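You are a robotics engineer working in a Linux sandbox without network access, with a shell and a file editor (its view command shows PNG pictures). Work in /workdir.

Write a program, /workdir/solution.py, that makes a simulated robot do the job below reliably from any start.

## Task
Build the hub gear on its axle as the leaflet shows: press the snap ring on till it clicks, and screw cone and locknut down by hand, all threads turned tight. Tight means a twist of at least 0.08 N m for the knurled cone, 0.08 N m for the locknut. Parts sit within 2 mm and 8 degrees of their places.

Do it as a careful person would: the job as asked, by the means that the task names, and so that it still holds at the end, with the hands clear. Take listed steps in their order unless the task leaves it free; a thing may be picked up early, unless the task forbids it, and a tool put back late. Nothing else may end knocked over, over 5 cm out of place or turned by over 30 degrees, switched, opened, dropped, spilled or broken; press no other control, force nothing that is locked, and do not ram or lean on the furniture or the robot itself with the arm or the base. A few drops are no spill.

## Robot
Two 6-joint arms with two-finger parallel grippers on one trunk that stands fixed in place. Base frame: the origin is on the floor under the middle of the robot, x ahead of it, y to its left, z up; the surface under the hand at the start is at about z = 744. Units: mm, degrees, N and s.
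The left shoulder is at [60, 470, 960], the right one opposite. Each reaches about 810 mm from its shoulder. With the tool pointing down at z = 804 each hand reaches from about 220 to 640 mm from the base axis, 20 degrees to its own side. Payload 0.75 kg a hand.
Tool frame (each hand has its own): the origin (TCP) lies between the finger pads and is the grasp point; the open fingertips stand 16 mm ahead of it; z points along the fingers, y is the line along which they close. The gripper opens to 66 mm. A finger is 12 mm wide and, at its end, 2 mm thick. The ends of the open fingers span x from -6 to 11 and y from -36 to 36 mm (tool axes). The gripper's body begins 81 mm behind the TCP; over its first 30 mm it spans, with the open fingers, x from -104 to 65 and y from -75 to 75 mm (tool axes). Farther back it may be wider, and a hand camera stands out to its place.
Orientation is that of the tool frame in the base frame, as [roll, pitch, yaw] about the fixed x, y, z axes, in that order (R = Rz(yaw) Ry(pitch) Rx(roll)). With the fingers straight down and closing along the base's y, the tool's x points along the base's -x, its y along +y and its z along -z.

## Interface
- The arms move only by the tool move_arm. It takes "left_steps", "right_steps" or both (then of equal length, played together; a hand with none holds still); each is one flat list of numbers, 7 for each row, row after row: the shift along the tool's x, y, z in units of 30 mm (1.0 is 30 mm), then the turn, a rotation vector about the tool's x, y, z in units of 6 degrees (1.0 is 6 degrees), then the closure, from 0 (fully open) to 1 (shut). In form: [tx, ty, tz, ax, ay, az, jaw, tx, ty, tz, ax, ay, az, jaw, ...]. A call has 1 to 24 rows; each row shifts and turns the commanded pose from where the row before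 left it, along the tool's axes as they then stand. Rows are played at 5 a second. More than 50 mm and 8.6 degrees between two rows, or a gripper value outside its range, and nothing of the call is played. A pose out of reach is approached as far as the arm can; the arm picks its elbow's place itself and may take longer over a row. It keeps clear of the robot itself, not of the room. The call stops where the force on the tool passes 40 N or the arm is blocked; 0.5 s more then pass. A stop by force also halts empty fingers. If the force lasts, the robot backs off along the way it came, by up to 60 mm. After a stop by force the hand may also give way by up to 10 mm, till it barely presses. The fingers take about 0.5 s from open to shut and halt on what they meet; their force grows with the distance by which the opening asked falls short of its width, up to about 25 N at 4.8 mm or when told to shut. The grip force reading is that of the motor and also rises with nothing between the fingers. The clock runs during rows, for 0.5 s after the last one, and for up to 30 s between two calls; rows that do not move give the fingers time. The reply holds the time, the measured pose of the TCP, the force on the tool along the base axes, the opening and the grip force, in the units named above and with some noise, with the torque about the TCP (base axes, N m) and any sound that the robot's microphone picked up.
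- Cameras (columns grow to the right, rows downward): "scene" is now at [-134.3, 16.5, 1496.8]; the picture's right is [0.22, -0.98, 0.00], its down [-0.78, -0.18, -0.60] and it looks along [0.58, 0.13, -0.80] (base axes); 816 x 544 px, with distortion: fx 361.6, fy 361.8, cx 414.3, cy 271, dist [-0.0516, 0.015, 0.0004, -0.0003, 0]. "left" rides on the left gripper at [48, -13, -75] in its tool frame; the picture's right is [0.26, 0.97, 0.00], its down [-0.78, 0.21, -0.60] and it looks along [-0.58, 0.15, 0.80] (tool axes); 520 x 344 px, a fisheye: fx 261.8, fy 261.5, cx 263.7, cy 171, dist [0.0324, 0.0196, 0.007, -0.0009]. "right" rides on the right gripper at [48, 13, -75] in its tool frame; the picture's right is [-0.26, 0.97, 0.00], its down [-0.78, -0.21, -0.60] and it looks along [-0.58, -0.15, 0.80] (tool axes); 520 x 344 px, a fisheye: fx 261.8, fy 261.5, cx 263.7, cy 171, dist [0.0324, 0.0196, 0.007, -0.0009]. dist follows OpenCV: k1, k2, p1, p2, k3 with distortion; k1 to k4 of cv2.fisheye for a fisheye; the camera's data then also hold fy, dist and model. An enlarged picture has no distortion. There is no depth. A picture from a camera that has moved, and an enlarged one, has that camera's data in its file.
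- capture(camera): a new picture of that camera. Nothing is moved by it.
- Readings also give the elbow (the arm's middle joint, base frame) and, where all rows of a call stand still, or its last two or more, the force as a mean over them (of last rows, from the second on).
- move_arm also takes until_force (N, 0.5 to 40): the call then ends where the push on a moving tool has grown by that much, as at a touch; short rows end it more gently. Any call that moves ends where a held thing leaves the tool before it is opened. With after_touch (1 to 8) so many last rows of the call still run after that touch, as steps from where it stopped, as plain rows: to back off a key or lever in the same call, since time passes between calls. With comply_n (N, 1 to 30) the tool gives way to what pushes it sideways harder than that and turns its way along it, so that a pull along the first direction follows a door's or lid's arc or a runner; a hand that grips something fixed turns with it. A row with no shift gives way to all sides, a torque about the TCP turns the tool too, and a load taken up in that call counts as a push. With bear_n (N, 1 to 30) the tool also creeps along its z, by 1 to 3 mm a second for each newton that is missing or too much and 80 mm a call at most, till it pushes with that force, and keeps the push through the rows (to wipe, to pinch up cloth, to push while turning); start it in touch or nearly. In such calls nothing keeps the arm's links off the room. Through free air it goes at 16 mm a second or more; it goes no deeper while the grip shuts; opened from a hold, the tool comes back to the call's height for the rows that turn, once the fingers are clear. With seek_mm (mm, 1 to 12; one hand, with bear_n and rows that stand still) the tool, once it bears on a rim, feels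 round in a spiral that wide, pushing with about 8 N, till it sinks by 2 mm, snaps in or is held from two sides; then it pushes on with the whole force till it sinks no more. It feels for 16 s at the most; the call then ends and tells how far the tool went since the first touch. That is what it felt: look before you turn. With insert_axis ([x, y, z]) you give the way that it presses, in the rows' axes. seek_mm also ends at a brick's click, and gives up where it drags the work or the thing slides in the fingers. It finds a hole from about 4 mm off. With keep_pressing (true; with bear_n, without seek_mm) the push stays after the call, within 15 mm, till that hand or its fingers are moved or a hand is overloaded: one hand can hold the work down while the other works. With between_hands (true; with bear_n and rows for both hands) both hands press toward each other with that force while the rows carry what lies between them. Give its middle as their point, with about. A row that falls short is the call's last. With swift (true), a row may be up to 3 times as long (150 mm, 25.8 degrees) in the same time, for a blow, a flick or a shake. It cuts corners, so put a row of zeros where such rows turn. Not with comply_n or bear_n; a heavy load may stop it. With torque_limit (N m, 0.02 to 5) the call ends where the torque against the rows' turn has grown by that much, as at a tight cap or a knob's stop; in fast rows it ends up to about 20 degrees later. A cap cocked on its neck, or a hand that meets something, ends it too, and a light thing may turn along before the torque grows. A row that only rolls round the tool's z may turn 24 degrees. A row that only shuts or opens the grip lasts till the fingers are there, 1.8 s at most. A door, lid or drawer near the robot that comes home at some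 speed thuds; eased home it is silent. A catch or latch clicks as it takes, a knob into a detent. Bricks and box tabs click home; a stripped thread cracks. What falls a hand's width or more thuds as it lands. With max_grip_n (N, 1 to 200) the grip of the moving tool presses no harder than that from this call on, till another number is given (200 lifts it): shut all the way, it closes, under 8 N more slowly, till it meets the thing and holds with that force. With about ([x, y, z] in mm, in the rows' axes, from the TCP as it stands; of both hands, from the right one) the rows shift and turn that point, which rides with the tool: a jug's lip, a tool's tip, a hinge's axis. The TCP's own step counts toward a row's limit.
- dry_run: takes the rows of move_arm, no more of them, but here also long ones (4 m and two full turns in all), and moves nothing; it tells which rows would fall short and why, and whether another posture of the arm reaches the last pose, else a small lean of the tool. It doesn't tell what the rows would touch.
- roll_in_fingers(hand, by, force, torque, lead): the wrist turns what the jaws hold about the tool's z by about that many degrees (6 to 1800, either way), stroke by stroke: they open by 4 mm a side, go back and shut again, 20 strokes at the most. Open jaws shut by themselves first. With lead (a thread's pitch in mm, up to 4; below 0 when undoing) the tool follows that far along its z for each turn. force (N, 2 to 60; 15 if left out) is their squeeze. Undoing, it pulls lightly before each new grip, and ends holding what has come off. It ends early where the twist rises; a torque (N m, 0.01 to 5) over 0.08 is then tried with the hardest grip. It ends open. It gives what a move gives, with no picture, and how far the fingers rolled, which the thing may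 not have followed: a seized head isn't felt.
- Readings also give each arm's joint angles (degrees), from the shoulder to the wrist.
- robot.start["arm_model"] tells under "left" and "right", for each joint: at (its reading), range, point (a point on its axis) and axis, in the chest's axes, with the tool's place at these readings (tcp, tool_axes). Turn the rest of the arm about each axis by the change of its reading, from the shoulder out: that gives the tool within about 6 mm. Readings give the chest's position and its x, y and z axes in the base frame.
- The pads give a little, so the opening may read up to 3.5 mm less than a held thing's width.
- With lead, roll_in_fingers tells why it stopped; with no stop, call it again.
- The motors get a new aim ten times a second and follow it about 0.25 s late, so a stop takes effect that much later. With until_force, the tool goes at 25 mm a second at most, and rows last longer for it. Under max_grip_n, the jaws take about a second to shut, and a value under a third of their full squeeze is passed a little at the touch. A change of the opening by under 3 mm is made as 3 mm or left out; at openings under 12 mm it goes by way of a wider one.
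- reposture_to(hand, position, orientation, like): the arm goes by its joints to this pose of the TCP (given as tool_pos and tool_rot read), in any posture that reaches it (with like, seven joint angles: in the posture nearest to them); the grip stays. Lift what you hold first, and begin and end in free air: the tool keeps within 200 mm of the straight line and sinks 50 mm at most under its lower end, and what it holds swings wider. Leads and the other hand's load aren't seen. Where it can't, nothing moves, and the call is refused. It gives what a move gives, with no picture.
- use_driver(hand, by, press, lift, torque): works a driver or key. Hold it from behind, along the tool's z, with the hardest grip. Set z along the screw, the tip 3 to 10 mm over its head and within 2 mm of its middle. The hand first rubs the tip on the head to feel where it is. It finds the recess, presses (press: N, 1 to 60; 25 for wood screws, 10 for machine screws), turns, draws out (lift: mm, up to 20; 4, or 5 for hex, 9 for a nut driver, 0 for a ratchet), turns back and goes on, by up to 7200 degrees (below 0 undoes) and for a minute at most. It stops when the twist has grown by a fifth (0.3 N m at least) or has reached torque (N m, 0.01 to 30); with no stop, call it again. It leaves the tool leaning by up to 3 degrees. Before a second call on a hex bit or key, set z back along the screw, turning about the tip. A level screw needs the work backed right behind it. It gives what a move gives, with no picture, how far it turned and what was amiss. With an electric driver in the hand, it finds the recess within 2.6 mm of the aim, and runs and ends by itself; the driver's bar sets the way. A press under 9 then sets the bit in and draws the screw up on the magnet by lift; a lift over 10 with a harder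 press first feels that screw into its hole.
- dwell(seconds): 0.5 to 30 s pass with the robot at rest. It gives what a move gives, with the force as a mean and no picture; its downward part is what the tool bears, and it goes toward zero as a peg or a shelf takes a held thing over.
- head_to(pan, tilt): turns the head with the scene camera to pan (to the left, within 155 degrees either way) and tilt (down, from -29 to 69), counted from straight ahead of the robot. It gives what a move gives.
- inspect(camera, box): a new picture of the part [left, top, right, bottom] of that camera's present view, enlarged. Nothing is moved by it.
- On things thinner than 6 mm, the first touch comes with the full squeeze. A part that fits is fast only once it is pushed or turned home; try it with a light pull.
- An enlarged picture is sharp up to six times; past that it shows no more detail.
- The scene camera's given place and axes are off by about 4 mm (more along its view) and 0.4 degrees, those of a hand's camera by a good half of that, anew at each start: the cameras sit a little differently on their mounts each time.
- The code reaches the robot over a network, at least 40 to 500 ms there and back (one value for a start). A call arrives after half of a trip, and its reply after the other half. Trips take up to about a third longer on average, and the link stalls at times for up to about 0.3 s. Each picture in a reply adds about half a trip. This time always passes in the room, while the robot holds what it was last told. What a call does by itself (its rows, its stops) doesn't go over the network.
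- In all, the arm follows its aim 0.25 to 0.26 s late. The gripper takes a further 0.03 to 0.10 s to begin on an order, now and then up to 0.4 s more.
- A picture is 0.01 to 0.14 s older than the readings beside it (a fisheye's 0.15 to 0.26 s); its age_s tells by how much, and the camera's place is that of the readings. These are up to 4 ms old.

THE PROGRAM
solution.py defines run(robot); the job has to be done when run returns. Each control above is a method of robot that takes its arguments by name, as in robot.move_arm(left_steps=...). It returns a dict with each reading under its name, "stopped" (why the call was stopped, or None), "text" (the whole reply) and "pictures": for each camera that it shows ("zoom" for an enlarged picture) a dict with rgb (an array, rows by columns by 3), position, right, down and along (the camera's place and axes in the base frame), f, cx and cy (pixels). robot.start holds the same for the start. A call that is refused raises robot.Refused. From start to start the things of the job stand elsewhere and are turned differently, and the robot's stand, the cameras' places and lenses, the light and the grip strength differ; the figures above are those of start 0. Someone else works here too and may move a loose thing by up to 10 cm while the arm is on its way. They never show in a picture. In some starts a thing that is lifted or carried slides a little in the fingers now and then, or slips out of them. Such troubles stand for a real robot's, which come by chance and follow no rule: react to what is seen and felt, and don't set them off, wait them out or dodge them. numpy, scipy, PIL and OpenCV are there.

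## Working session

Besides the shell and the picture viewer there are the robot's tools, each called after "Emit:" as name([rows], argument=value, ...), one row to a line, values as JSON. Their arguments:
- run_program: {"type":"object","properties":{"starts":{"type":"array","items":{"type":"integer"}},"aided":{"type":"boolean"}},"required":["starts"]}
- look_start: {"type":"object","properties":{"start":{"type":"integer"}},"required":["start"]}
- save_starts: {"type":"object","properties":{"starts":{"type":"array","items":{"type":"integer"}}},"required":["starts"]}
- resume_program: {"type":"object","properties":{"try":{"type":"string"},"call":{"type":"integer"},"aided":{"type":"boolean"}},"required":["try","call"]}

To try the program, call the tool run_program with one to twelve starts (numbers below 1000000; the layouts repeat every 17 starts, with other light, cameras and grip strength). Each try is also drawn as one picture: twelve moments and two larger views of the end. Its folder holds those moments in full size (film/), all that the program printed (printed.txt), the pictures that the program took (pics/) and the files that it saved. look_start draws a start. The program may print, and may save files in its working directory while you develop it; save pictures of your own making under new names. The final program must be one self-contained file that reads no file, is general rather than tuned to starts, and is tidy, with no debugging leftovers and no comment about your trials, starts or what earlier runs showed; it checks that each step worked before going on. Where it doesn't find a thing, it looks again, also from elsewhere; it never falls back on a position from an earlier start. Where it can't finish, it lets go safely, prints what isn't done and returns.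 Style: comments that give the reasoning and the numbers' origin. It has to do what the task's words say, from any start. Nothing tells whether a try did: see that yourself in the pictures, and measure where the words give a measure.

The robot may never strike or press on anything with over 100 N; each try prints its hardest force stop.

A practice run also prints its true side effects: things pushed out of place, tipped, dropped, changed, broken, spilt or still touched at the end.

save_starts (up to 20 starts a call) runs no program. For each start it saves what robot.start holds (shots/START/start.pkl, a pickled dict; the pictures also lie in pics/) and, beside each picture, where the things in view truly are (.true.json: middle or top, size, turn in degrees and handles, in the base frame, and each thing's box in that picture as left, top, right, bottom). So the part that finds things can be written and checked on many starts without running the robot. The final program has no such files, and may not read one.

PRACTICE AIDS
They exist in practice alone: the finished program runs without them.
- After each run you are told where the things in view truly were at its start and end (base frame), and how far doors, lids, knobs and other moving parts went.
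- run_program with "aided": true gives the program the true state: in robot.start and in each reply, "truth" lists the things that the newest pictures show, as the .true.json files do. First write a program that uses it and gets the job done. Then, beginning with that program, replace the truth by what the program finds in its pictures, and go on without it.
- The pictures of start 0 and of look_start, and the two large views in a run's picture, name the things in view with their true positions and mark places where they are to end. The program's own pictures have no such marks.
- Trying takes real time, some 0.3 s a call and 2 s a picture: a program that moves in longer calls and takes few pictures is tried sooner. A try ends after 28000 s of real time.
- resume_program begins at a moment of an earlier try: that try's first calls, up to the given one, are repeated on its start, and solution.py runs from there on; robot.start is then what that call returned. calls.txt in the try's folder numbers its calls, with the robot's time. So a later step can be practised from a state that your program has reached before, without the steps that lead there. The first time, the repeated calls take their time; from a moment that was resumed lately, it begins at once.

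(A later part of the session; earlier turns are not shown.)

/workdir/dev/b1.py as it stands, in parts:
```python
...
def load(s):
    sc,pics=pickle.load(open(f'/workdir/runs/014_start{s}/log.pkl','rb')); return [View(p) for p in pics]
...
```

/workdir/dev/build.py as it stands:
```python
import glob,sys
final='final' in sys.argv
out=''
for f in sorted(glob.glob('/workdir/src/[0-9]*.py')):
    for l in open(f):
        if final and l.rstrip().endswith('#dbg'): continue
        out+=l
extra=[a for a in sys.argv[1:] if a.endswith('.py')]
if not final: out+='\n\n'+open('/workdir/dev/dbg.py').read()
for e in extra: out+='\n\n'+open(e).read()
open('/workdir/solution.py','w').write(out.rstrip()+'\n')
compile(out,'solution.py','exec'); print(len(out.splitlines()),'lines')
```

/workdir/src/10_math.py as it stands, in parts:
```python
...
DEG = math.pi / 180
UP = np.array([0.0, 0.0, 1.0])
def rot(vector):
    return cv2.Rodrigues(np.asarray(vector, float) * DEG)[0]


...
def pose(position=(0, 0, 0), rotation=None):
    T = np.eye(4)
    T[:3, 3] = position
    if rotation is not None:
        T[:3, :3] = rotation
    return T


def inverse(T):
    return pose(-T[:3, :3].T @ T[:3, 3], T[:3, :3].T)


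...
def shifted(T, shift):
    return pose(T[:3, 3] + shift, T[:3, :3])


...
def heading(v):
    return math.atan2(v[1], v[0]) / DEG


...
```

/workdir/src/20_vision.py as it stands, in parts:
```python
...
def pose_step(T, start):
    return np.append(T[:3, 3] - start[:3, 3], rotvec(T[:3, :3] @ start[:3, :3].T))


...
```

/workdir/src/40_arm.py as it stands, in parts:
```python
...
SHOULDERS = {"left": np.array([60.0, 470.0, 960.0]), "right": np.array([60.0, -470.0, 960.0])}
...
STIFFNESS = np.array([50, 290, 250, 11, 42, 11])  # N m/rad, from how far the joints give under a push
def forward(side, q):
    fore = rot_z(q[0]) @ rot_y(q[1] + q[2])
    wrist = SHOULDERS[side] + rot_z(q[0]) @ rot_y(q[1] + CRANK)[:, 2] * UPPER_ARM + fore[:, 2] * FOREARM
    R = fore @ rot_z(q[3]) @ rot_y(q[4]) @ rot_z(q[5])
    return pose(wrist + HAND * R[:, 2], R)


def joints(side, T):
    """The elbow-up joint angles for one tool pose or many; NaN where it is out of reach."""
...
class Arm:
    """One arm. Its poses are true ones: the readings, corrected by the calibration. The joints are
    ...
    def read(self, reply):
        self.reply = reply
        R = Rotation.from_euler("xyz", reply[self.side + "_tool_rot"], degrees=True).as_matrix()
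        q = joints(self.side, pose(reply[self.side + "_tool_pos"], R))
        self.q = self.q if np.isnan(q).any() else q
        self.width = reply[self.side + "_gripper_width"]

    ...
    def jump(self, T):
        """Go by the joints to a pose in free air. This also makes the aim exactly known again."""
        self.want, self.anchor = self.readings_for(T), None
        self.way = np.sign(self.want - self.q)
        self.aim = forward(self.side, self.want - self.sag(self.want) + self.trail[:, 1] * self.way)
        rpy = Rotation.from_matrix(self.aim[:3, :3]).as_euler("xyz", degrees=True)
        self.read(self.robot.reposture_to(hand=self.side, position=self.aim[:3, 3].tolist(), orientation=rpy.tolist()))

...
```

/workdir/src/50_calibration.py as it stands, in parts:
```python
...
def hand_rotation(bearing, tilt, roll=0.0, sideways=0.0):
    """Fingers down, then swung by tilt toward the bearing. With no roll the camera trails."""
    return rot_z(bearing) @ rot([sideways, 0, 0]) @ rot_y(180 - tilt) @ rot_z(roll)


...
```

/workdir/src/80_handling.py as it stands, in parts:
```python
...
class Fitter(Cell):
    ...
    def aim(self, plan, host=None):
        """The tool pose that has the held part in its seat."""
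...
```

```bash
cd /workdir; ls -la runs/0{09,10,11,12,13}_start0 | grep -v "^total"; wc -l dev/*.py; cat dev/x3.py dev/x4.py; head -c 1500 runs/018_start0/calls.txt; tail -5 runs/018_start0/calls.txt | cut -c1-400
```

```text
runs/009_start0:
drwxr-xr-x  4 agent agent    4096 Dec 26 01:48 .
drwxr-xr-x 29 agent agent    4096 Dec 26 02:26 ..
-rw-r--r--  1 agent agent    5192 Jan  1  1970 calls.txt
drwxr-xr-x  2 agent agent    4096 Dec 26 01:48 film
-rw-r--r--  1 agent agent 1334283 Jan  1  1970 film.png
-rw-r--r--  1 agent agent  466870 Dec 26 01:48 log.pkl
drwxr-xr-x  2 agent agent    4096 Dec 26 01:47 pics
-rw-r--r--  1 agent agent       0 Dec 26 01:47 printed.txt
-rw-r--r--  1 agent agent     942 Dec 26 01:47 solution.py

runs/010_start0:
drwxr-xr-x  5 agent agent     4096 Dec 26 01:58 .
drwxr-xr-x 29 agent agent     4096 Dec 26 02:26 ..
-rw-r--r--  1 agent agent     3469 Jan  1  1970 calls.txt
drwxr-xr-x  2 agent agent     4096 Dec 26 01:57 dbg
drwxr-xr-x  2 agent agent     4096 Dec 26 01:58 film
-rw-r--r--  1 agent agent  1516151 Jan  1  1970 film.png
-rw-r--r--  1 agent agent 15242425 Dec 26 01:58 log.pkl
drwxr-xr-x  2 agent agent     4096 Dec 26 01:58 pics
-rw-r--r--  1 agent agent    12618 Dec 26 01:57 printed.txt
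-rw-r--r--  1 agent agent    43349 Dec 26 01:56 solution.py

runs/011_start0:
drwxr-xr-x  4 agent agent    4096 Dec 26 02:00 .
drwxr-xr-x 29 agent agent    4096 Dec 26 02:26 ..
-rw-r--r--  1 agent agent    3867 Jan  1  1970 calls.txt
drwxr-xr-x  2 agent agent    4096 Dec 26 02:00 film
-rw-r--r--  1 agent agent 1396517 Jan  1  1970 film.png
-rw-r--r--  1 agent agent   60622 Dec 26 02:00 log.pkl
drwxr-xr-x  2 agent agent    4096 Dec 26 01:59 pics
-rw-r--r--  1 agent agent       0 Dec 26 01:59 printed.txt
-rw-r--r--  1 agent agent   42477 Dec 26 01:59 solution.py

runs/012_start0:
drwxr-xr-x  4 agent agent    4096 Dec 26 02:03 .
drwxr-xr-x 29 agent agent    4096 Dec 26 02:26 ..
-rw-r--r--  1 agent agent    2482 Jan  1  1970 calls.txt
drwxr-xr-x  2 agent agent    4096 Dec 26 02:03 film
-rw-r--r--  1 agent agent 1311851 Jan  1  1970 film.png
drwxr-xr-x  2 agent agent    4096 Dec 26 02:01 pics
-rw-r--r--  1 agent agent    1592 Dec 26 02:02 printed.txt
-rw-r--r--  1 agent agent   42184 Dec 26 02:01 solution.py

runs/013_start0:
drwxr-xr-x  4 agent agent    4096 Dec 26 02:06 .
drwxr-xr-x 29 agent agent    4096 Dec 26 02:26 ..
-rw-r--r--  1 agent agent     828 Jan  1  1970 calls.txt
drwxr-xr-x  2 agent agent    4096 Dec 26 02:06 film
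-rw-r--r--  1 agent agent 1355320 Jan  1  1970 film.png
drwxr-xr-x  2 agent agent    4096 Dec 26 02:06 pics
-rw-r--r--  1 agent agent    1482 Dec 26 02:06 printed.txt
-rw-r--r--  1 agent agent   44736 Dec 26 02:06 solution.py
    9 dev/a1.py
   28 dev/a2.py
   27 dev/a3.py
   35 dev/a4.py
   33 dev/a5.py
   54 dev/a6.py
   97 dev/a7.py
   42 dev/a8.py
   30 dev/b1.py
   28 dev/b2.py
   12 dev/b3.py
   20 dev/b4.py
   15 dev/b5.py
   21 dev/b6.py
   10 dev/b7.py
   42 dev/ba.py
   12 dev/build.py
    3 dev/core.py
   57 dev/dbg.py
   69 dev/kin.py
   13 dev/mont.py
    3 dev/off.py
   12 dev/pio.py
   15 dev/plot.py
   24 dev/seq.py
    8 dev/truth.py
   45 dev/x1.py
   19 dev/x2.py
   24 dev/x3.py
   17 dev/x4.py
    7 dev/x5.py
    3 dev/x6.py
  834 total
PARK={'left':pose([330,400,1011],hand_rotation(0,0)),'right':pose([330,-400,1011],hand_rotation(0,0))}
def travel(arm,goal,**k):
    q=arm.readings_for(goal); n=int(max(np.abs(q-arm.q).max()/5, norm(goal[:3,3]-arm.tool[:3,3])/35))+1
    return arm.go([arm.want+(q-arm.want)*(i+1)/n for i in range(n)],**k)
def run(robot):
    arms=[Arm(robot,s) for s in ('left','right')]
    for a in arms: a.jump(PARK[a.side])
    A=np.array([383,0,744.]); M=[]
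    for a in arms:
        b=heading(A-SHOULDERS[a.side])
        for r,t,roll,h in ((400,0,0,70),(480,0,40,140),(570,0,-60,150),(590,0,0,70),(640,20,0,70),(700,35,0,70)):
            P=SHOULDERS[a.side]+polar(r,b+(25 if a.side=='left' else -25)*(h<100)*(r<600)); P[2]=TABLE+h+30
            T=pose(P,hand_rotation(b,t,roll))
            travel(a,shifted(T,[0,0,110-h/2])); a.go(a.line(shifted(T,[0,0,15]),a.true_pose(a.want)))
            ms=[]
            for z in (12,9,6,3,0,-3,-6,-3,-6,-9,-12):
                up=z==-3 and len(ms)>6
                m=a.nudge(shifted(T,[0,0,z]),PADS,gain=(0,0,0) if up else (.6,.6,.3)); ms.append([m@polar(1,b),m@polar(1,b+90),m[2]])
            print(a.side,r,t,roll,h,a.q,a.way); print(np.array(ms).T.round(1)); M.append(ms)
            a.go(a.line(shifted(T,[0,0,110-h/2]),a.true_pose(a.want)))
        print(a.trail.T)
        travel(a,PARK[a.side])
    print(np.sqrt((np.array(M)**2).mean(0)).T)
    pickle.dump(LOG,open('log.pkl','wb'))
PARK={'left':pose([300,430,1011],hand_rotation(0,0)),'right':pose([300,-430,1011],hand_rotation(0,0))}
def run(robot):
    arms=[Arm(robot,s) for s in ('left','right')]
    for a in arms: a.jump(PARK[a.side])
    sc=robot.start['pictures']['scene']
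    way=np.array([430,-30,744.])-sc['position']
    r=robot.head_to(pan=heading(way),tilt=math.atan2(-way[2],norm(way[:2]))/DEG)
    sc=r['pictures'].get('scene') or robot.capture(camera='scene')['pictures']['scene']
    cam=camera_pose(sc); pics=[]
    box=box_around(sc,cam,[[x,y,744] for x in (180,700) for y in (-340,290)],5); print(box)
    pics.append(robot.inspect(camera='scene',box=box)['pictures']['zoom'])
    l,t,rr,b=box
    for cx in np.linspace(l+68,rr-68,3):
        for cy in np.linspace(t+45,b-45,2):
            pics.append(robot.inspect(camera='scene',box=[int(cx-68),int(cy-45),int(cx+68),int(cy+45)])['pictures']['zoom'])
    print([p['f'] for p in pics])
    pickle.dump((sc,pics),open('log.pkl','wb'))
1 1.6 s reposture_to
2 3.9 s reposture_to
3 5.2 s head_to
4 5.2 s capture
5 5.3 s inspect
6 6.9 s head_to
7 6.9 s capture
8 11.4 s move_arm
9 11.4 s inspect
10 11.6 s inspect
11 15.9 s move_arm
12 16.0 s inspect
13 20.6 s move_arm
14 20.6 s inspect
15 24.6 s move_arm
16 24.7 s inspect
17 24.9 s inspect
18 29.3 s move_arm
19 29.3 s inspect
20 34.2 s move_arm
21 34.3 s inspect
22 38.6 s move_arm
23 38.7 s inspect
24 43.3 s move_arm
25 48.4 s move_arm
26 48.4 s inspect
27 48.6 s inspect
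28 53.8 s move_arm
29 53.8 s inspect
30 58.7 s move_arm
31 58.8 s inspect
32 63.5 s move_arm
33 63.5 s inspect
34 63.7 s inspect
35 68.1 s move_arm
36 68.1 s inspect
37 73.5 s move_arm
38 73.6 s inspect
39 78.4 s move_arm
40 78.5 s inspect
41 84.5 s move_arm
42 84.6 s inspect
43 84.8 s inspect
44 88.0 s inspect
45 90.5 s inspect
46 93.0 s inspect
47 102.9 s move_arm
48 102.9 s inspect
49 105.1 s move_arm
50 105.2 s inspect
51 106.1 s move_arm
52 106.9 s move_arm
53 107.7 s move_arm
54 108.4 s move_arm
55 109.2 s move_arm
56 110.2 s move_arm
57 111.8 s move_arm
58 111.8 s inspect
59 117.0 s move_arm
60 117.0 s inspect
61 117.2 s inspect
62 118.2 s move_arm
63 119.0 s move_arm
64 119.7 s move_arm
65 120.5 s move_arm
66 121.3 s move_arm
67 122.1 s move_arm
68 122.8 s move_arm
69 123.6 s move_arm
70 124.4 s move_arm
71 125.2 s move_arm
72 126.0 s move_arm
73 126.8 s move_arm
74 127.5 s move_arm
75 128.3 s move_arm
76 129.1 s move_arm
77 129.9 s move_arm
78 130.6 s move_arm
79 131.4 s move_arm
80 132.232 296.1 s move_arm
233 296.1 s inspect
234 297.4 s move_arm
235 299.0 s move_arm
236 299.1 s inspect
```

```bash
cd /workdir; for f in dev/b1.py dev/b2.py dev/b3.py dev/x1.py dev/x2.py dev/core.py dev/off.py dev/plot.py; do echo "## $f"; cat $f; done
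```

```text
## dev/b1.py
exec(open('/workdir/dev/core.py').read())
AX={0:(383,70),2:(483,-80),3:(533,-130),7:(483,-30),11:(483,-80),14:(433,70)}
def load(s):
    sc,pics=pickle.load(open(f'/workdir/runs/014_start{s}/log.pkl','rb')); return [View(p) for p in pics]
if __name__=='__main__':
  outs=[]
  for s in (3,7,11,14):
    V=load(s); A=pose([*AX[s],744.])
    best=None
    for v in V[1:]:
        px=v.project(apply(A,[[x,y,0] for x,y in rectangle(32,32)]))
        m=min(px.min(),(v.size-px).min())
        if best is None or m>best[0]: best=(m,v)
    v=best[1]
    sc,T=slide(v,AXLE,[A],15,shrink=1)
    T=pose(v.on_level(v.project(T[:3,3]),744.))
    f=refine([(w,()) for w in V[1:]],AXLE,T,spread(10,.3,2,0.01))
    print(s,sc,f.share,pose_step(f.T,A))
    # orthophoto in the axle's frame
    k=3; X,Y=np.meshgrid(np.arange(170*k,-210*k,-1)/k,np.arange(230*k,-230*k,-1)/k,indexing='ij')
    P=apply(f.T,np.stack([X,Y,0*X+4],-1)); acc=np.zeros(X.shape+(3,)); 
    for w in V[1:]:
        px=w.project(P); ok=w.inside(px); acc[ok]=w.sample(px,w.rgb)[ok]
    outs.append(acc)
  im=np.clip(np.median(outs,0)[:,:,::-1]*1.1,0,255).astype(np.uint8).copy()
  for x in range(-200,170,20):
      cv2.line(im,(0,(170-x)*k),(14,(170-x)*k),(0,255,255),1); cv2.putText(im,str(x),(16,(170-x)*k+4),0,.4,(0,255,255),1)
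  for y in range(-220,230,20):
      cv2.line(im,((230-y)*k,0),((230-y)*k,14),(0,255,255),1); cv2.putText(im,str(y),((230-y)*k-12,26),0,.4,(0,255,255),1)
  cv2.imwrite('m0.png',im); print(im.shape)
## dev/b2.py
exec(open('/workdir/dev/b1.py').read().split("if __name__")[0]); exec(open('/workdir/dev/truth.py').read())
FACE={'ball cage':(10,15,5),'planet carrier':(11,28,10),'planet pin':(0,2.5,20),'planet gear':(4,7.5,10),'gear ring':(12,28,20),'pawl':(0,3,10),'bronze clutch':(5.5,10,11),'ball ring':(11,28,17),'sprocket driver':(6,16,22),'dust ring':(18,26.5,3),'three-lug sprocket':(18,22,3),'snap ring':(18,20,2),'knurled cone':(5.5,11.5,8),'locknut':(5.8,8.3,8)}
K={k.name:k for k in KINDS}; S={}
for s in AX:
    V=load(s); A=pose([*AX[s],744.]); v=V[0]
    sc,T=slide(v,AXLE,[A],25,shrink=1); T=pose(v.on_level(v.project(T[:3,3]),744.))
    f=refine([(w,()) for w in V[1:]],AXLE,T,spread(10,.1,2,0.01)); C=A@inverse(f.T)
    for w in V: w.camera=C@w.camera
    for w in V[1:]:
        g=np.stack(np.meshgrid(np.arange(-130,140,5),np.arange(-190,190,5),[0]),-1).reshape(-1,3); px=w.project(apply(A,g)); px=px[w.inside(px)]
        if len(px)<200: continue
        ground=np.median(w.sample(px,w.rgb),0)
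        def feat(c):
            d=np.log((c+6)/(ground+6)); return np.stack([d[:,0]-d[:,1],d[:,1]-d[:,2],d.mean(1)],1)
        S.setdefault('mat',[]).append(feat(w.sample(px,w.rgb)))
        px=w.project(apply(A,[[x,y,4] for x in (-28,-20) for y in range(-18,18,2)]))
        if w.inside(px).all(): S.setdefault('plate',[]).append(feat(w.sample(px,w.rgb)))
        for t in truth(s):
            k=K[t['name']]; T=pose([*t['centre'][:2],t['centre'][2]-k.height/2],rot_z(t['yaw']))
            if not w.inside(w.project(T[:3,3]),k.radius*2.6+15): continue
            sc,T=slide(w,k.shape,[T],4,shrink=1); ft=refine([(w,())],k.shape,T,spread(3,6,6,1),reaches=(3,2,2))
            a,b,z=FACE[k.name]; P=[polar(r,an,z) for r in np.linspace(a,b,5) for an in range(0,360,20)]
            S.setdefault(k.name,[]).append(feat(w.sample(w.project(apply(ft.T,P)),w.rgb))); S.setdefault('score '+k.name,[]).append([sc,ft.share])
    print(s,ground)
for n,v in S.items():
    if n.startswith('score'): continue
    m=np.array([np.median(x,0) for x in v]); al=np.vstack(v)
    print(f'{n:20s}',len(v),'med',np.median(m,0),'min',m.min(0),'max',m.max(0),'px sd',al.std(0),np.array(S.get('score '+n,[[0,0]])).min(0),np.median(S.get('score '+n,[[0,0]]),0))
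## dev/b3.py
exec(open('/workdir/dev/truth.py').read())
R={}
for s in range(17):
    T=truth(s); c=[t for t in T if t['name']=='planet carrier']; d=[t for t in T if t['name']=='dust ring']
    ax=np.array(c[0]['centre'][:2])+[23,-118] if c else np.array(d[0]['centre'][:2])-[59,-165]
    print(s,ax,end='; ')
    for t in T: R.setdefault(t['name'],[]).append((s,*(np.array(t['centre'][:2])-ax).astype(int).tolist(),int(t['centre'][2]-744),t['tilt']))
print()
for n,v in R.items():
    from collections import Counter
    print(n,Counter((a[3],a[4]) for a in v).most_common(), 'x',min(a[1] for a in v),max(a[1] for a in v),'y',min(a[2] for a in v),max(a[2] for a in v))
    z0=min(a[3] for a in v); print('     ',sorted(set((a[1:]) for a in v if a[3]>z0 or a[4]>0)))
## dev/x1.py
PARK={'left':pose([330,400,1011],hand_rotation(0,0)),'right':pose([330,-400,1011],hand_rotation(0,0))}
def travel(arm,goal,**k):
    q=arm.readings_for(goal); n=int(max(np.abs(q-arm.q).max()/5, norm(goal[:3,3]-arm.tool[:3,3])/35))+1
    return arm.play([arm.q+(q-arm.q)*(i+1)/n for i in range(n)],**k)
def calibrate(robot,axle):
    arms=[Arm(robot,s) for s in ('left','right')]
    for a in arms: a.jump(PARK[a.side])
    cal=Calibration(arms,pose([*axle,TABLE]))
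    for a in arms:
        for k,T in enumerate(cal.viewpoints(a)):
            if k==7: break
            travel(a,T,rest=4)
            if k in (0,3): cal.see_fingers(a)
            cal.see_stand(a); cal.solve()
        print(a.side,a.errors,cal.axle[:3,3],yaw_of(cal.axle)); print(cal.left.reshape(-1,6))
        travel(a,PARK[a.side])
    return arms,cal
def run(robot):
    c=[t for t in robot.start['truth'] if t['name']=='planet carrier'][0]['centre']
    t0=time.time()
    arms,cal=calibrate(robot,[c[0]+23,c[1]-118])
    print('time',time.time()-t0)
    # precision of descents
    rng=np.random.default_rng(0)
    for a in arms:
        A=cal.axle[:3,3]; b=heading(A-SHOULDERS[a.side])
        for rep in range(3):
            P=SHOULDERS[a.side]+polar((480,540,600)[rep],b); P[2]=TABLE+170
            T=pose(P,hand_rotation(b,(0,10,20)[rep],30*rep))
            travel(a,shifted(T,[0,0,40])); 
            for z in (10,6,3,0,-3,-6,-9,-12,-12,-12,0,0,-4,-8):
                G=shifted(T,[0,0,z]); a.play(a.line(G,step=10)); print(a.side,rep,z,pose_step(a.tool@pose(PADS),G@pose(PADS)),a.q-a.readings_for(G),a.way)
        print(a.trail.T)
        travel(a,PARK[a.side])
    # gripper survey
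    L,R=arms; views=[]
    if A[1]>0:
      P=np.array([400,0,1000.])
      for roll,op in ((0,66),(45,66),(90,66),(135,66),(-45,66),(-90,66),(0,6),(90,6),(-90,6)):
        travel(L,pose(P+[0,60,0],hand_rotation(-60,0,roll-60)),opening=op,rest=5)
        travel(R,viewpoint(R,hand_rotation(60,60),P+[0,60,50],330),rest=4)
        L.play([],rest=1)
        for pts,m in (([[0,0,16],[0,0,-130]],95),([[0,0,16],[0,0,-50]],45)):
            v=R.look(apply(L.tool,pts),m); views.append((v.rgb.astype(np.uint8),v.f,v.centre,v.camera,L.tool,L.width))
    pickle.dump((LOG,views),open('log.pkl','wb'))
## dev/x2.py
PARK={'left':pose([330,400,1011],hand_rotation(0,0)),'right':pose([330,-400,1011],hand_rotation(0,0))}
def run(robot):
    L,R=[Arm(robot,s) for s in ('left','right')]
    R.jump(PARK['right'])
    T0=pose([400,60,990],hand_rotation(-50,0))
    def rp(T):
        L.read(robot.reposture_to(hand='left',position=T[:3,3].tolist(),orientation=Rotation.from_matrix(T[:3,:3]).as_euler('xyz',degrees=True).tolist()))
    def mv(rows): L.read(robot.move_arm(left_steps=[float(v) for r in rows for v in r]))
    for ax,vals,unit_ in ((1,(0.0012,0.0022,0.004,0.006,0.0125),30),(5,(0.0022,0.004,0.007,0.0105,0.022),6)):
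      for other in (0,1):
        for v in vals:
            rp(T0); row=[0]*7; row[ax]=0.3; mv([row,[0]*7,[0]*7]); A=L.tool
            for k in range(3):
                rows=[]
                for i in range(24):
                    row=[0]*7; row[ax]=v; row[2]=other*0.03*(1 if i%2 else -1); rows.append(row)
                mv(rows)
            mv([[0]*7]*2)
            e=pose_step(inverse(A)@L.tool,np.eye(4)); print(ax,other,v,'asked/row %.4f got/row %.4f'%(v*unit_,e[ax]/72),e)
## dev/core.py
import glob,os
for _f in sorted(glob.glob('/workdir/src/[0-9]*.py'))+['/workdir/dev/dbg.py']:
    exec(compile(open(_f).read(),_f,'exec'))
## dev/off.py
exec(open('/workdir/dev/core.py').read())
class _R: start={}; Refused=Exception
def load_ck(p): return restore(Counted(_R()),p)
## dev/plot.py
import numpy as np,cv2
def plots(series,out,W=1500,H=170):
    ims=[]
    cols=[(0,0,255),(255,0,0),(0,150,0),(0,0,0),(200,0,200),(0,150,200)]
    for name,ys in series:
        im=np.full((H,W,3),255,np.uint8)
        lo=min(np.nanmin(y) for y in ys); hi=max(np.nanmax(y) for y in ys)+1e-9
        for y,c in zip(ys,cols):
            x=np.arange(len(y))*(W-80)/max(1,len(y)-1)+70
            pts=np.stack([x,H-10-(np.array(y)-lo)/(hi-lo)*(H-20)],1).astype(np.int32)
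            cv2.polylines(im,[pts],False,c,1)
            for p in pts: cv2.circle(im,tuple(int(v) for v in p),2,c,-1)
        cv2.putText(im,'%.2f'%hi,(2,14),0,.45,0); cv2.putText(im,'%.2f'%lo,(2,H-6),0,.45,0); cv2.putText(im,name,(2,H//2),0,.5,0)
        cv2.line(im,(0,H-1),(W,H-1),(0,0,0)); ims.append(im)
    cv2.imwrite(out,np.vstack(ims))
```

```bash
cd /workdir; cat > dev/x7.py <<'EOF'
def run(robot):
    L,R=[Arm(robot,s) for s in ('left','right')]
    R.jump(R.rest_pose)
    out=[]
    def mv(goal,tag,rest=4):
        step=pose_step(inverse(L.aim)@goal,np.eye(4)); s,t=step[:3].round(1),step[3:].round(2)
        L.aim=L.aim@pose(s,rot(t))
        L.read(robot.move_arm(left_steps=[float(v) for v in [*(s/30),*(t/6),0]+[0]*7*rest]))
        r=L.reply
        out.append(dict(tag=tag,aim=joints('left',L.aim),q=L.q,F=r.get('left_mean force'),f=r['left_ft_force'],M=r['left_torque'],j=r['left_joint angles'],text=r['text']))
    for P,tilt in (([383,70,900],14),([300,150,860],0)):
        b=heading(np.array(P)-SHOULDERS['left'])
        T=pose(P,hand_rotation(b+20,tilt))
        L.jump(T); A=L.aim.copy()
        for k in range(6): mv(L.aim,'zero')
        for k in range(12): mv(A@pose([0,0.1*(k%2==0),0]),'tiny')
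        for k in range(1,21): mv(shifted(A,-1.5*k*UP),'down')
        for k in range(1,13): mv(shifted(A,-1.5*(20-k)*UP),'up')
        q=joints('left',L.aim)
        for k in range(1,13): mv(forward('left',q+[0,0,0,0,0.1*k,0]),'pitch')
        q=joints('left',L.aim)
        for k in range(1,13): mv(forward('left',q+[0,0,0,0.15*k,0,0]),'roll')
        q=joints('left',L.aim)
        for k in range(1,17): mv(forward('left',q+[0,0.2*k,0,0,0,0]),'shoulder')
    pickle.dump(out,open('log.pkl','wb')); print(out[-1]['text'])
EOF
python3 dev/build.py dev/x7.py
```

```text
1620 lines
```

Emit:
run_program(starts=[0])

```text
start 0: the program ran to its end; ended at 289 s after 183 calls; force stops 0; side effects: none; picture: runs/019_start0/film.png
truly, at the start (base frame, mm): ball cage middle [253.0, 239.0, 747.0], turned -91.0 degrees; ball cage middle [238.0, 179.0, 747.0], turned -112.0 degrees; planet carrier middle [360.0, 188.0, 753.0], turned -90.0 degrees; planet pin middle [277.0, -48.0, 754.0], turned -105.0 degrees; planet gear middle [222.0, 102.0, 753.0], turned -90.0 degrees; planet pin middle [360.0, -78.0, 754.0], turned -37.0 degrees; planet gear middle [238.0, 68.0, 749.0], turned -84.0 degrees; planet pin middle [361.0, 133.0, 754.0], turned 157.0 degrees; planet gear middle [236.0, -52.0, 749.0], turned -104.0 degrees; gear ring middle [452.0, 230.0, 755.0], turned -98.0 degrees; pawl middle [327.0, 36.0, 750.0], turned 143.0 degrees; pawl middle [331.0, -78.0, 750.0], turned -73.0 degrees; bronze clutch middle [286.0, 95.0, 752.0], turned -105.0 degrees; ball ring middle [477.0, 79.0, 753.0], turned -89.0 degrees; sprocket driver middle [369.0, -22.0, 755.0], turned -86.0 degrees; dust ring middle [442.0, -95.0, 753.0], turned -90.0 degrees
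truly, at the end (base frame, mm): ball cage middle [253.0, 239.0, 747.0], turned -91.0 degrees; ball cage middle [238.0, 179.0, 747.0], turned -112.0 degrees; planet carrier middle [360.0, 188.0, 753.0], turned -90.0 degrees; planet pin middle [277.0, -48.0, 754.0], turned -105.0 degrees; planet gear middle [222.0, 102.0, 753.0], turned -90.0 degrees; planet pin middle [360.0, -78.0, 754.0], turned -37.0 degrees; planet gear middle [238.0, 68.0, 749.0], turned -84.0 degrees; planet pin middle [361.0, 133.0, 754.0], turned 157.0 degrees; planet gear middle [236.0, -52.0, 749.0], turned -104.0 degrees; gear ring middle [452.0, 230.0, 755.0], turned -98.0 degrees; pawl middle [327.0, 36.0, 750.0], turned 143.0 degrees; pawl middle [331.0, -78.0, 750.0], turned -73.0 degrees; bronze clutch middle [286.0, 95.0, 752.0], turned -105.0 degrees; ball ring middle [477.0, 79.0, 753.0], turned -89.0 degrees; sprocket driver middle [369.0, -22.0, 755.0], turned -86.0 degrees; dust ring middle [442.0, -95.0, 753.0], turned -90.0 degrees
time_s: 288.7
left_tool_pos: [298.1, 163.5, 832.8]
left_tool_rot: [177.5, -3.1, 146.2]
left_ft_force: [-2.7, 1.6, 0.7]
left_mean force: [-0.17, 0.36, 0.83]
left_torque: [-0.04, -0.02, -0.01]
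left_gripper_width: 66.0
left_finger_force: 0.1
left_joint angles: [52.9, 21.5, 0.0, 106.7, -1.6, 55.7, 19.9]
left_elbow: [160.0, 337.8, 1217.1]
right_tool_pos: [298.1, -433.3, 1011.8]
right_tool_rot: [179.9, 0.4, 179.9]
right_ft_force: [-0.3, -0.8, 0.9]
right_mean force: [0.19, -0.07, -0.14]
right_torque: [-0.01, -0.02, 0.0]
right_gripper_width: 66.0
right_finger_force: 0.0
right_joint angles: [8.7, -21.8, 0.0, 121.3, 0.1, 80.2, 8.7]
right_elbow: [4.0, -479.1, 1261.0]
left joints allow a turn about the tool's z of: [190.0, -150.0]
chest position: [0.1, 0.0, 960.0]
chest axes: [[1.0, 0.0, 0.0], [0.0, 1.0, 0.0], [0.0, 0.0, 1.0]]
head pan, tilt: [12.8, 53.3]
```

```bash
cd /workdir; cat > dev/c1.py <<'EOF'
exec(open('/workdir/dev/core.py').read())
import sys
out=pickle.load(open(sys.argv[1],'rb'))
def jac(q):
    T=forward('left',q); return np.stack([pose_step(forward('left',q+0.01*e),T)/0.01*[1e-3/DEG,1e-3/DEG,1e-3/DEG,1,1,1] for e in np.eye(6)],1)
for o in out:
    tau=jac(o['q']).T@np.append(o['F'] if o['F'] is not None else o['f'],o['M'])
    lead=-tau/STIFFNESS/DEG
    print(f"{o['tag']:8s}",' '.join('%7.2f'%v for v in o['q']),' | aim-q',' '.join('%6.2f'%v for v in o['aim']-o['q']),' | by force',' '.join('%6.2f'%v for v in lead))
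EOF
python3 dev/c1.py runs/019_start0/log.pkl | head -92
```

```text
zero      -53.34   27.04   83.96    6.49   56.35  -25.26  | aim-q   0.04  -0.57  -0.05  -0.17  -0.13   0.55  | by force   0.14   0.18   0.20  -0.07   0.36   0.05
zero      -53.33   27.08   83.95    6.44   56.40  -25.23  | aim-q   0.03  -0.62  -0.04  -0.12  -0.18   0.52  | by force   0.08   0.16   0.18  -0.11   0.28   0.04
zero      -53.33   27.03   84.13    6.43   56.27  -25.14  | aim-q   0.03  -0.56  -0.22  -0.11  -0.05   0.43  | by force  -0.03   0.12   0.14  -0.29   0.25   0.01
zero      -53.32   27.07   84.09    6.37   56.35  -25.10  | aim-q   0.02  -0.61  -0.18  -0.05  -0.13   0.38  | by force   0.18   0.10   0.13   0.18   0.24   0.21
zero      -53.32   27.09   84.12    6.38   56.30  -25.10  | aim-q   0.02  -0.63  -0.21  -0.06  -0.08   0.39  | by force   0.10   0.11   0.16  -0.13   0.32   0.03
zero      -53.32   27.08   84.18    6.38   56.25  -25.11  | aim-q   0.02  -0.62  -0.27  -0.06  -0.04   0.40  | by force   0.15   0.08   0.13   0.14   0.27   0.16
tiny      -53.31   27.13   84.14    6.33   56.33  -25.07  | aim-q   0.02  -0.67  -0.22  -0.01  -0.12   0.37  | by force   0.07   0.12   0.14   0.15   0.26   0.07
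tiny      -53.37   27.16   84.17    6.46   56.32  -25.20  | aim-q   0.07  -0.70  -0.26  -0.14  -0.10   0.49  | by force   0.18   0.11   0.13   0.09   0.27  -0.02
tiny      -53.36   27.17   84.22    6.46   56.26  -25.20  | aim-q   0.07  -0.71  -0.30  -0.14  -0.05   0.50  | by force   0.12   0.07   0.08   0.11   0.05   0.22
tiny      -53.36   27.16   84.28    6.46   56.21  -25.21  | aim-q   0.06  -0.69  -0.37  -0.14   0.01   0.50  | by force   0.12   0.09   0.08   0.15   0.07   0.03
tiny      -53.31   27.17   84.27    6.40   56.30  -25.12  | aim-q   0.02  -0.71  -0.35  -0.08  -0.09   0.42  | by force   0.00   0.09   0.10  -0.20   0.18   0.10
tiny      -53.31   27.16   84.33    6.40   56.25  -25.13  | aim-q   0.01  -0.69  -0.42  -0.08  -0.04   0.42  | by force  -0.00   0.07   0.09   0.14   0.21   0.40
tiny      -53.31   27.17   84.34    6.40   56.22  -25.14  | aim-q   0.02  -0.72  -0.42  -0.09  -0.01   0.44  | by force   0.28   0.06   0.05   0.30   0.01   0.06
tiny      -53.31   27.15   84.40    6.41   56.19  -25.14  | aim-q   0.01  -0.69  -0.49  -0.09   0.03   0.43  | by force  -0.02   0.05   0.03  -0.23  -0.02  -0.01
tiny      -53.32   27.13   84.41    6.41   56.20  -25.15  | aim-q   0.03  -0.68  -0.49  -0.09   0.01   0.45  | by force   0.30   0.06   0.05   0.24   0.08  -0.04
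tiny      -53.31   27.14   84.43    6.38   56.15  -25.04  | aim-q   0.01  -0.68  -0.52  -0.06   0.07   0.33  | by force   0.07   0.07   0.05  -0.06   0.04   0.20
tiny      -53.30   27.20   84.34    6.33   56.28  -24.99  | aim-q   0.01  -0.75  -0.42  -0.01  -0.07   0.29  | by force   0.11   0.03   0.01   0.23  -0.05   0.18
tiny      -53.30   27.18   84.39    6.33   56.24  -24.99  | aim-q   0.00  -0.72  -0.48  -0.01  -0.03   0.28  | by force   0.16   0.05   0.04   0.17  -0.00   0.03
down      -53.30   27.17   84.47    6.33   55.96  -25.00  | aim-q  -0.00  -0.60  -0.42   0.01   0.01   0.25  | by force   0.11   0.13   0.19  -0.06   0.41   0.04
down      -53.30   27.18   84.48    6.33   55.93  -25.00  | aim-q  -0.00  -0.52  -0.29   0.03  -0.19   0.22  | by force  -0.01   0.12   0.10   0.18   0.06   0.34
down      -53.29   27.27   84.47    6.33   55.63  -25.00  | aim-q  -0.01  -0.49  -0.17   0.05  -0.12   0.19  | by force   0.08   0.18   0.16  -0.03   0.19  -0.11
down      -53.31   27.37   84.51    6.39   55.40  -25.07  | aim-q   0.01  -0.49  -0.07  -0.00  -0.12   0.23  | by force  -0.10   0.17   0.16  -0.25   0.18   0.12
down      -53.33   27.50   84.64    6.42   55.15  -25.13  | aim-q   0.03  -0.51  -0.07  -0.01  -0.11   0.25  | by force  -0.04   0.18   0.14   0.07   0.07   0.20
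down      -53.32   27.60   84.65    6.42   55.03  -25.13  | aim-q   0.02  -0.51   0.05   0.01  -0.22   0.22  | by force   0.09   0.17   0.17   0.15   0.24   0.10
down      -53.28   27.65   85.00    6.31   54.58  -24.96  | aim-q  -0.02  -0.44  -0.20   0.14   0.00   0.03  | by force  -0.09   0.16   0.17  -0.02   0.22   0.20
down      -53.30   27.81   85.01    6.39   54.55  -25.05  | aim-q   0.00  -0.49  -0.08   0.08  -0.20   0.08  | by force  -0.20   0.16   0.13  -0.29   0.08  -0.00
down      -53.30   27.96   85.17    6.41   54.24  -25.09  | aim-q   0.00  -0.53  -0.11   0.08  -0.13   0.09  | by force   0.31   0.17   0.20   0.20   0.34  -0.09
down      -53.31   27.94   85.42    6.46   53.90  -25.04  | aim-q   0.00  -0.41  -0.24   0.05  -0.02   0.00  | by force   0.03   0.19   0.19  -0.26   0.26  -0.15
down      -53.31   28.09   85.53    6.48   53.66  -25.09  | aim-q   0.01  -0.42  -0.24   0.04   0.00   0.02  | by force   0.07   0.19   0.18  -0.10   0.24  -0.08
down      -53.31   28.16   85.60    6.49   53.52  -25.10  | aim-q   0.01  -0.39  -0.19   0.05  -0.09   0.00  | by force  -0.03   0.16   0.17  -0.32   0.28  -0.12
down      -53.33   28.40   85.65    6.52   53.23  -25.17  | aim-q   0.03  -0.51  -0.11   0.04  -0.04   0.03  | by force   0.03   0.16   0.16  -0.22   0.22  -0.26
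down      -53.32   28.38   85.93    6.54   52.97  -25.19  | aim-q   0.01  -0.38  -0.28   0.05  -0.00   0.02  | by force  -0.16   0.19   0.17  -0.28   0.18   0.05
down      -53.31   28.50   85.91    6.55   52.87  -25.20  | aim-q   0.01  -0.37  -0.17   0.06  -0.12  -0.00  | by force  -0.08   0.17   0.16  -0.25   0.17  -0.11
down      -53.30   28.71   85.95    6.56   52.62  -25.22  | aim-q  -0.01  -0.47  -0.09   0.06  -0.10  -0.02  | by force  -0.14   0.16   0.16  -0.45   0.24  -0.17
down      -53.29   28.78   86.10    6.58   52.40  -25.24  | aim-q  -0.01  -0.42  -0.13   0.06  -0.12  -0.03  | by force  -0.01   0.18   0.14  -0.16   0.11  -0.15
down      -53.31   28.93   86.18    6.55   52.26  -25.26  | aim-q   0.01  -0.47  -0.07   0.11  -0.21  -0.03  | by force   0.01   0.17   0.20  -0.26   0.39  -0.20
down      -53.32   28.91   86.40    6.63   51.97  -25.33  | aim-q   0.02  -0.32  -0.18   0.06  -0.16   0.01  | by force  -0.08   0.23   0.22  -0.45   0.33  -0.16
down      -53.32   29.14   86.42    6.65   51.72  -25.37  | aim-q   0.03  -0.43  -0.13   0.05  -0.11   0.02  | by force   0.04   0.20   0.19  -0.13   0.25  -0.06
up        -53.32   29.13   86.51    6.66   51.65  -25.38  | aim-q   0.02  -0.54  -0.30   0.03   0.17   0.05  | by force   0.02   0.13   0.11  -0.04   0.15  -0.02
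up        -53.30   29.14   86.55    6.66   51.82  -25.37  | aim-q   0.00  -0.67  -0.44   0.00   0.23   0.07  | by force  -0.01   0.09   0.11  -0.28   0.30  -0.17
up        -53.31   29.16   86.52    6.61   52.14  -25.35  | aim-q   0.00  -0.80  -0.54   0.03   0.14   0.08  | by force  -0.21   0.03   0.01  -0.40   0.05  -0.11
up        -53.32   29.14   86.58    6.63   52.33  -25.37  | aim-q   0.02  -0.91  -0.72  -0.01   0.19   0.14  | by force   0.01  -0.04  -0.08  -0.08  -0.18  -0.09
up        -53.35   29.16   86.52    6.69   52.51  -25.44  | aim-q   0.05  -1.03  -0.77  -0.09   0.23   0.24  | by force  -0.14  -0.08  -0.15   0.10  -0.38   0.06
up        -53.33   29.13   86.52    6.69   52.75  -25.41  | aim-q   0.03  -1.14  -0.87  -0.11   0.22   0.24  | by force  -0.02  -0.13  -0.15   0.16  -0.28   0.06
up        -53.31   29.10   86.52    6.63   52.87  -25.35  | aim-q   0.01  -1.22  -0.99  -0.07   0.32   0.22  | by force   0.07  -0.10  -0.15   0.19  -0.30   0.06
up        -53.34   29.13   86.40    6.69   53.10  -25.40  | aim-q   0.04  -1.36  -0.99  -0.14   0.33   0.30  | by force  -0.03  -0.16  -0.20   0.26  -0.39   0.08
up        -53.32   29.09   86.39    6.62   53.24  -25.34  | aim-q   0.02  -1.42  -1.10  -0.10   0.42   0.28  | by force   0.26  -0.15  -0.14   0.43  -0.16   0.00
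up        -53.31   29.11   86.25    6.56   53.68  -25.28  | aim-q   0.01  -1.57  -1.06  -0.06   0.20   0.24  | by force   0.08  -0.20  -0.17   0.07  -0.16  -0.20
up        -53.34   29.07   86.21    6.62   53.89  -25.34  | aim-q   0.04  -1.64  -1.14  -0.14   0.22   0.34  | by force   0.23  -0.24  -0.21   0.48  -0.22  -0.09
up        -53.30   29.08   86.07    6.57   54.11  -25.35  | aim-q  -0.00  -1.76  -1.14  -0.11   0.24   0.38  | by force   0.06  -0.25  -0.24   0.23  -0.34  -0.10
pitch     -53.32   29.00   86.05    6.62   54.12  -25.39  | aim-q   0.02  -1.68  -1.13  -0.16   0.34   0.42  | by force   0.01  -0.24  -0.19   0.31  -0.22   0.10
pitch     -53.27   28.97   86.00    6.49   54.15  -25.26  | aim-q  -0.03  -1.65  -1.07  -0.03   0.40   0.30  | by force   0.14  -0.16  -0.01  -0.04   0.35  -0.10
pitch     -53.31   28.93   85.99    6.56   54.57  -25.33  | aim-q   0.00  -1.60  -1.07  -0.09   0.09   0.35  | by force  -0.08  -0.21  -0.17   0.35  -0.17   0.11
pitch     -53.31   28.92   85.89    6.55   54.67  -25.32  | aim-q   0.01  -1.62  -0.94  -0.08   0.07   0.34  | by force  -0.05  -0.14  -0.03   0.04   0.19   0.04
pitch     -53.32   28.91   85.89    6.61   54.60  -25.36  | aim-q   0.02  -1.59  -0.95  -0.14   0.25   0.38  | by force   0.11  -0.14  -0.01   0.19   0.26  -0.07
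pitch     -53.30   28.87   85.88    6.55   54.74  -25.30  | aim-q   0.01  -1.56  -0.93  -0.08   0.21   0.33  | by force   0.07  -0.15  -0.07   0.32   0.17  -0.02
pitch     -53.32   28.84   85.86    6.60   54.69  -25.34  | aim-q   0.01  -1.52  -0.94  -0.12   0.36   0.36  | by force   0.06  -0.15  -0.09   0.23   0.05  -0.10
pitch     -53.31   28.83   85.79    6.59   54.77  -25.32  | aim-q   0.02  -1.51  -0.87  -0.13   0.39   0.36  | by force  -0.05  -0.14  -0.07  -0.02   0.09   0.15
pitch     -53.30   28.82   85.76    6.59   54.80  -25.31  | aim-q   0.00  -1.50  -0.85  -0.12   0.46   0.34  | by force  -0.01  -0.06   0.17   0.03   0.84   0.02
pitch     -53.30   28.78   85.68    6.40   55.75  -25.28  | aim-q   0.01  -1.47  -0.74   0.06  -0.40   0.31  | by force   0.10  -0.21  -0.28   0.58  -0.62   0.26
pitch     -53.29   28.71   85.73    6.34   55.64  -25.22  | aim-q  -0.02  -1.40  -0.79   0.12  -0.19   0.25  | by force   0.11  -0.15  -0.15   0.35  -0.25   0.03
pitch     -53.30   28.77   85.57    6.33   55.74  -25.22  | aim-q  -0.00  -1.45  -0.64   0.13  -0.18   0.25  | by force  -0.15  -0.13  -0.10  -0.07  -0.15   0.21
roll      -53.30   28.74   85.56    6.34   55.66  -25.03  | aim-q   0.00  -1.42  -0.63   0.27  -0.10   0.06  | by force   0.15  -0.08  -0.00   0.37   0.17   0.28
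roll      -53.28   28.70   85.58    6.35   55.57  -24.81  | aim-q  -0.02  -1.38  -0.66   0.41  -0.01  -0.14  | by force   0.15  -0.14  -0.15   0.61  -0.30   0.21
roll      -53.29   28.71   85.48    7.08   55.72  -25.14  | aim-q  -0.01  -1.41  -0.52  -0.16  -0.18   0.16  | by force   0.06  -0.07   0.01  -0.28   0.17  -0.32
roll      -53.31   28.66   85.54    7.14   55.62  -25.20  | aim-q   0.02  -1.35  -0.59  -0.07  -0.08   0.23  | by force  -0.13  -0.05   0.08  -0.48   0.41  -0.11
roll      -53.29   28.65   85.52    7.02   55.61  -25.10  | aim-q  -0.01  -1.34  -0.57   0.20  -0.06   0.14  | by force   0.06  -0.12  -0.10   0.08  -0.12  -0.03
roll      -53.29   28.67   85.45    7.14   55.81  -24.97  | aim-q  -0.01  -1.35  -0.53   0.22  -0.25   0.00  | by force  -0.18  -0.12  -0.13   0.28  -0.24   0.34
roll      -53.27   28.66   85.42    7.10   55.82  -24.73  | aim-q  -0.03  -1.34  -0.49   0.42  -0.28  -0.24  | by force   0.10  -0.10  -0.12   0.79  -0.21   0.47
roll      -53.29   28.62   85.46    7.15   55.73  -24.77  | aim-q  -0.02  -1.30  -0.54   0.52  -0.17  -0.20  | by force   0.01  -0.09  -0.10   0.45  -0.16   0.31
roll      -53.33   28.63   85.42    8.03   55.78  -25.12  | aim-q   0.02  -1.31  -0.47  -0.21  -0.23   0.14  | by force  -0.18  -0.05  -0.03  -0.33   0.04  -0.16
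roll      -53.32   28.62   85.38    8.03   55.82  -25.10  | aim-q   0.02  -1.31  -0.44  -0.06  -0.26   0.14  | by force  -0.03  -0.07   0.01  -0.09   0.23  -0.04
roll      -53.32   28.62   85.34    8.02   55.86  -25.10  | aim-q   0.03  -1.30  -0.41   0.09  -0.30   0.14  | by force  -0.07  -0.06  -0.04   0.03  -0.03   0.05
roll      -53.31   28.62   85.32    8.02   55.88  -25.09  | aim-q   0.01  -1.31  -0.38   0.26  -0.33   0.12  | by force  -0.07  -0.05  -0.02  -0.02   0.02  -0.10
shoulder  -53.29   28.55   85.47    8.13   55.50  -24.96  | aim-q  -0.02  -1.03  -0.52   0.14   0.05  -0.02  | by force   0.13   0.05   0.15   0.48   0.45   0.40
shoulder  -53.28   28.60   85.40    8.14   55.75  -24.94  | aim-q  -0.01  -0.88  -0.46   0.14  -0.20  -0.02  | by force  -0.06   0.01   0.02  -0.06   0.08   0.08
shoulder  -53.28   28.60   85.40    8.14   55.75  -24.94  | aim-q  -0.02  -0.69  -0.45   0.14  -0.19  -0.03  | by force  -0.00   0.03  -0.03  -0.10  -0.25  -0.18
shoulder  -53.27   28.63   85.39    8.14   55.72  -24.93  | aim-q  -0.03  -0.50  -0.47   0.14  -0.16  -0.04  | by force   0.03   0.11   0.07   0.04  -0.01   0.05
shoulder  -53.29   28.59   85.50    8.25   55.47  -25.03  | aim-q  -0.02  -0.28  -0.55   0.02   0.07   0.06  | by force   0.01   0.11   0.08   0.01   0.00   0.16
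shoulder  -53.31   29.03   85.46    8.40   55.56  -25.06  | aim-q   0.01  -0.51  -0.52  -0.13  -0.01   0.10  | by force  -0.10   0.04  -0.09   0.19  -0.42   0.10
shoulder  -53.27   29.04   85.49    8.34   55.38  -25.01  | aim-q  -0.03  -0.34  -0.53  -0.06   0.16   0.04  | by force   0.09   0.17   0.16  -0.32   0.22  -0.39
shoulder  -53.28   29.49   85.45    8.15   55.66  -25.02  | aim-q  -0.02  -0.57  -0.52   0.13  -0.10   0.05  | by force  -0.09   0.01  -0.16   0.01  -0.67   0.06
shoulder  -53.28   29.53   85.54    8.21   55.44  -25.08  | aim-q  -0.02  -0.41  -0.61   0.06   0.11   0.10  | by force  -0.08   0.09  -0.02   0.04  -0.41   0.25
shoulder  -53.27   29.90   85.42    8.32   55.65  -24.94  | aim-q  -0.03  -0.58  -0.49  -0.05  -0.11  -0.02  | by force  -0.13   0.03  -0.14   0.07  -0.64  -0.10
shoulder  -53.28   29.96   85.39    8.34   55.65  -25.06  | aim-q  -0.03  -0.44  -0.44  -0.07  -0.10   0.08  | by force  -0.18   0.12   0.02  -0.49  -0.26  -0.28
shoulder  -53.33   30.38   85.44    8.22   55.78  -25.16  | aim-q   0.03  -0.66  -0.52   0.06  -0.21   0.18  | by force  -0.18   0.05  -0.10   0.04  -0.49   0.30
shoulder  -53.29   30.37   85.48    8.11   55.71  -25.06  | aim-q  -0.02  -0.45  -0.54   0.17  -0.16   0.09  | by force   0.06   0.09  -0.02   0.25  -0.33   0.15
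shoulder  -53.29   30.55   85.39    8.17   55.53  -25.11  | aim-q  -0.01  -0.43  -0.46   0.10   0.02   0.15  | by force  -0.02   0.09  -0.02  -0.28  -0.37  -0.09
shoulder  -53.28   30.76   85.54    8.36   55.55  -25.14  | aim-q  -0.02  -0.44  -0.59  -0.08  -0.02   0.17  | by force  -0.28   0.06  -0.09  -0.36  -0.48  -0.17
shoulder  -53.30   30.87   85.49    8.37   55.49  -25.17  | aim-q  -0.01  -0.35  -0.57  -0.09   0.07   0.20  | by force  -0.23   0.09  -0.02  -0.44  -0.36  -0.19
zero      -53.13   18.00  105.62   -0.07   56.25  -19.99  | aim-q   0.20  -1.46  -0.17   0.01   0.10   0.19  | by force   0.08   0.00   0.34   0.72   1.28   0.42
zero      -53.11   17.95  105.70   -0.07   56.22  -19.97  | aim-q   0.18  -1.41  -0.24   0.01   0.13   0.17  | by force   0.19  -0.02   0.29   0.25   1.22   0.05Traceback (most recent call last):
  File "/workdir/dev/c1.py", line 9, in <module>
    print(f"{o['tag']:8s}",' '.join('%7.2f'%v for v in o['q']),' | aim-q',' '.join('%6.2f'%v for v in o['aim']-o['q']),' | by force',' '.join('%6.2f'%v for v in lead))
    ~~~~~^^^^^^^^^^^^^^^^^^^^^^^^^^^^^^^^^^^^^^^^^^^^^^^^^^^^^^^^^^^^^^^^^^^^^^^^^^^^^^^^^^^^^^^^^^^^^^^^^^^^^^^^^^^^^^^^^^^^^^^^^^^^^^^^^^^^^^^^^^^^^^^^^^^^^^^^^^^^^^
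BrokenPipeError: [Errno 32] Broken pipe
```

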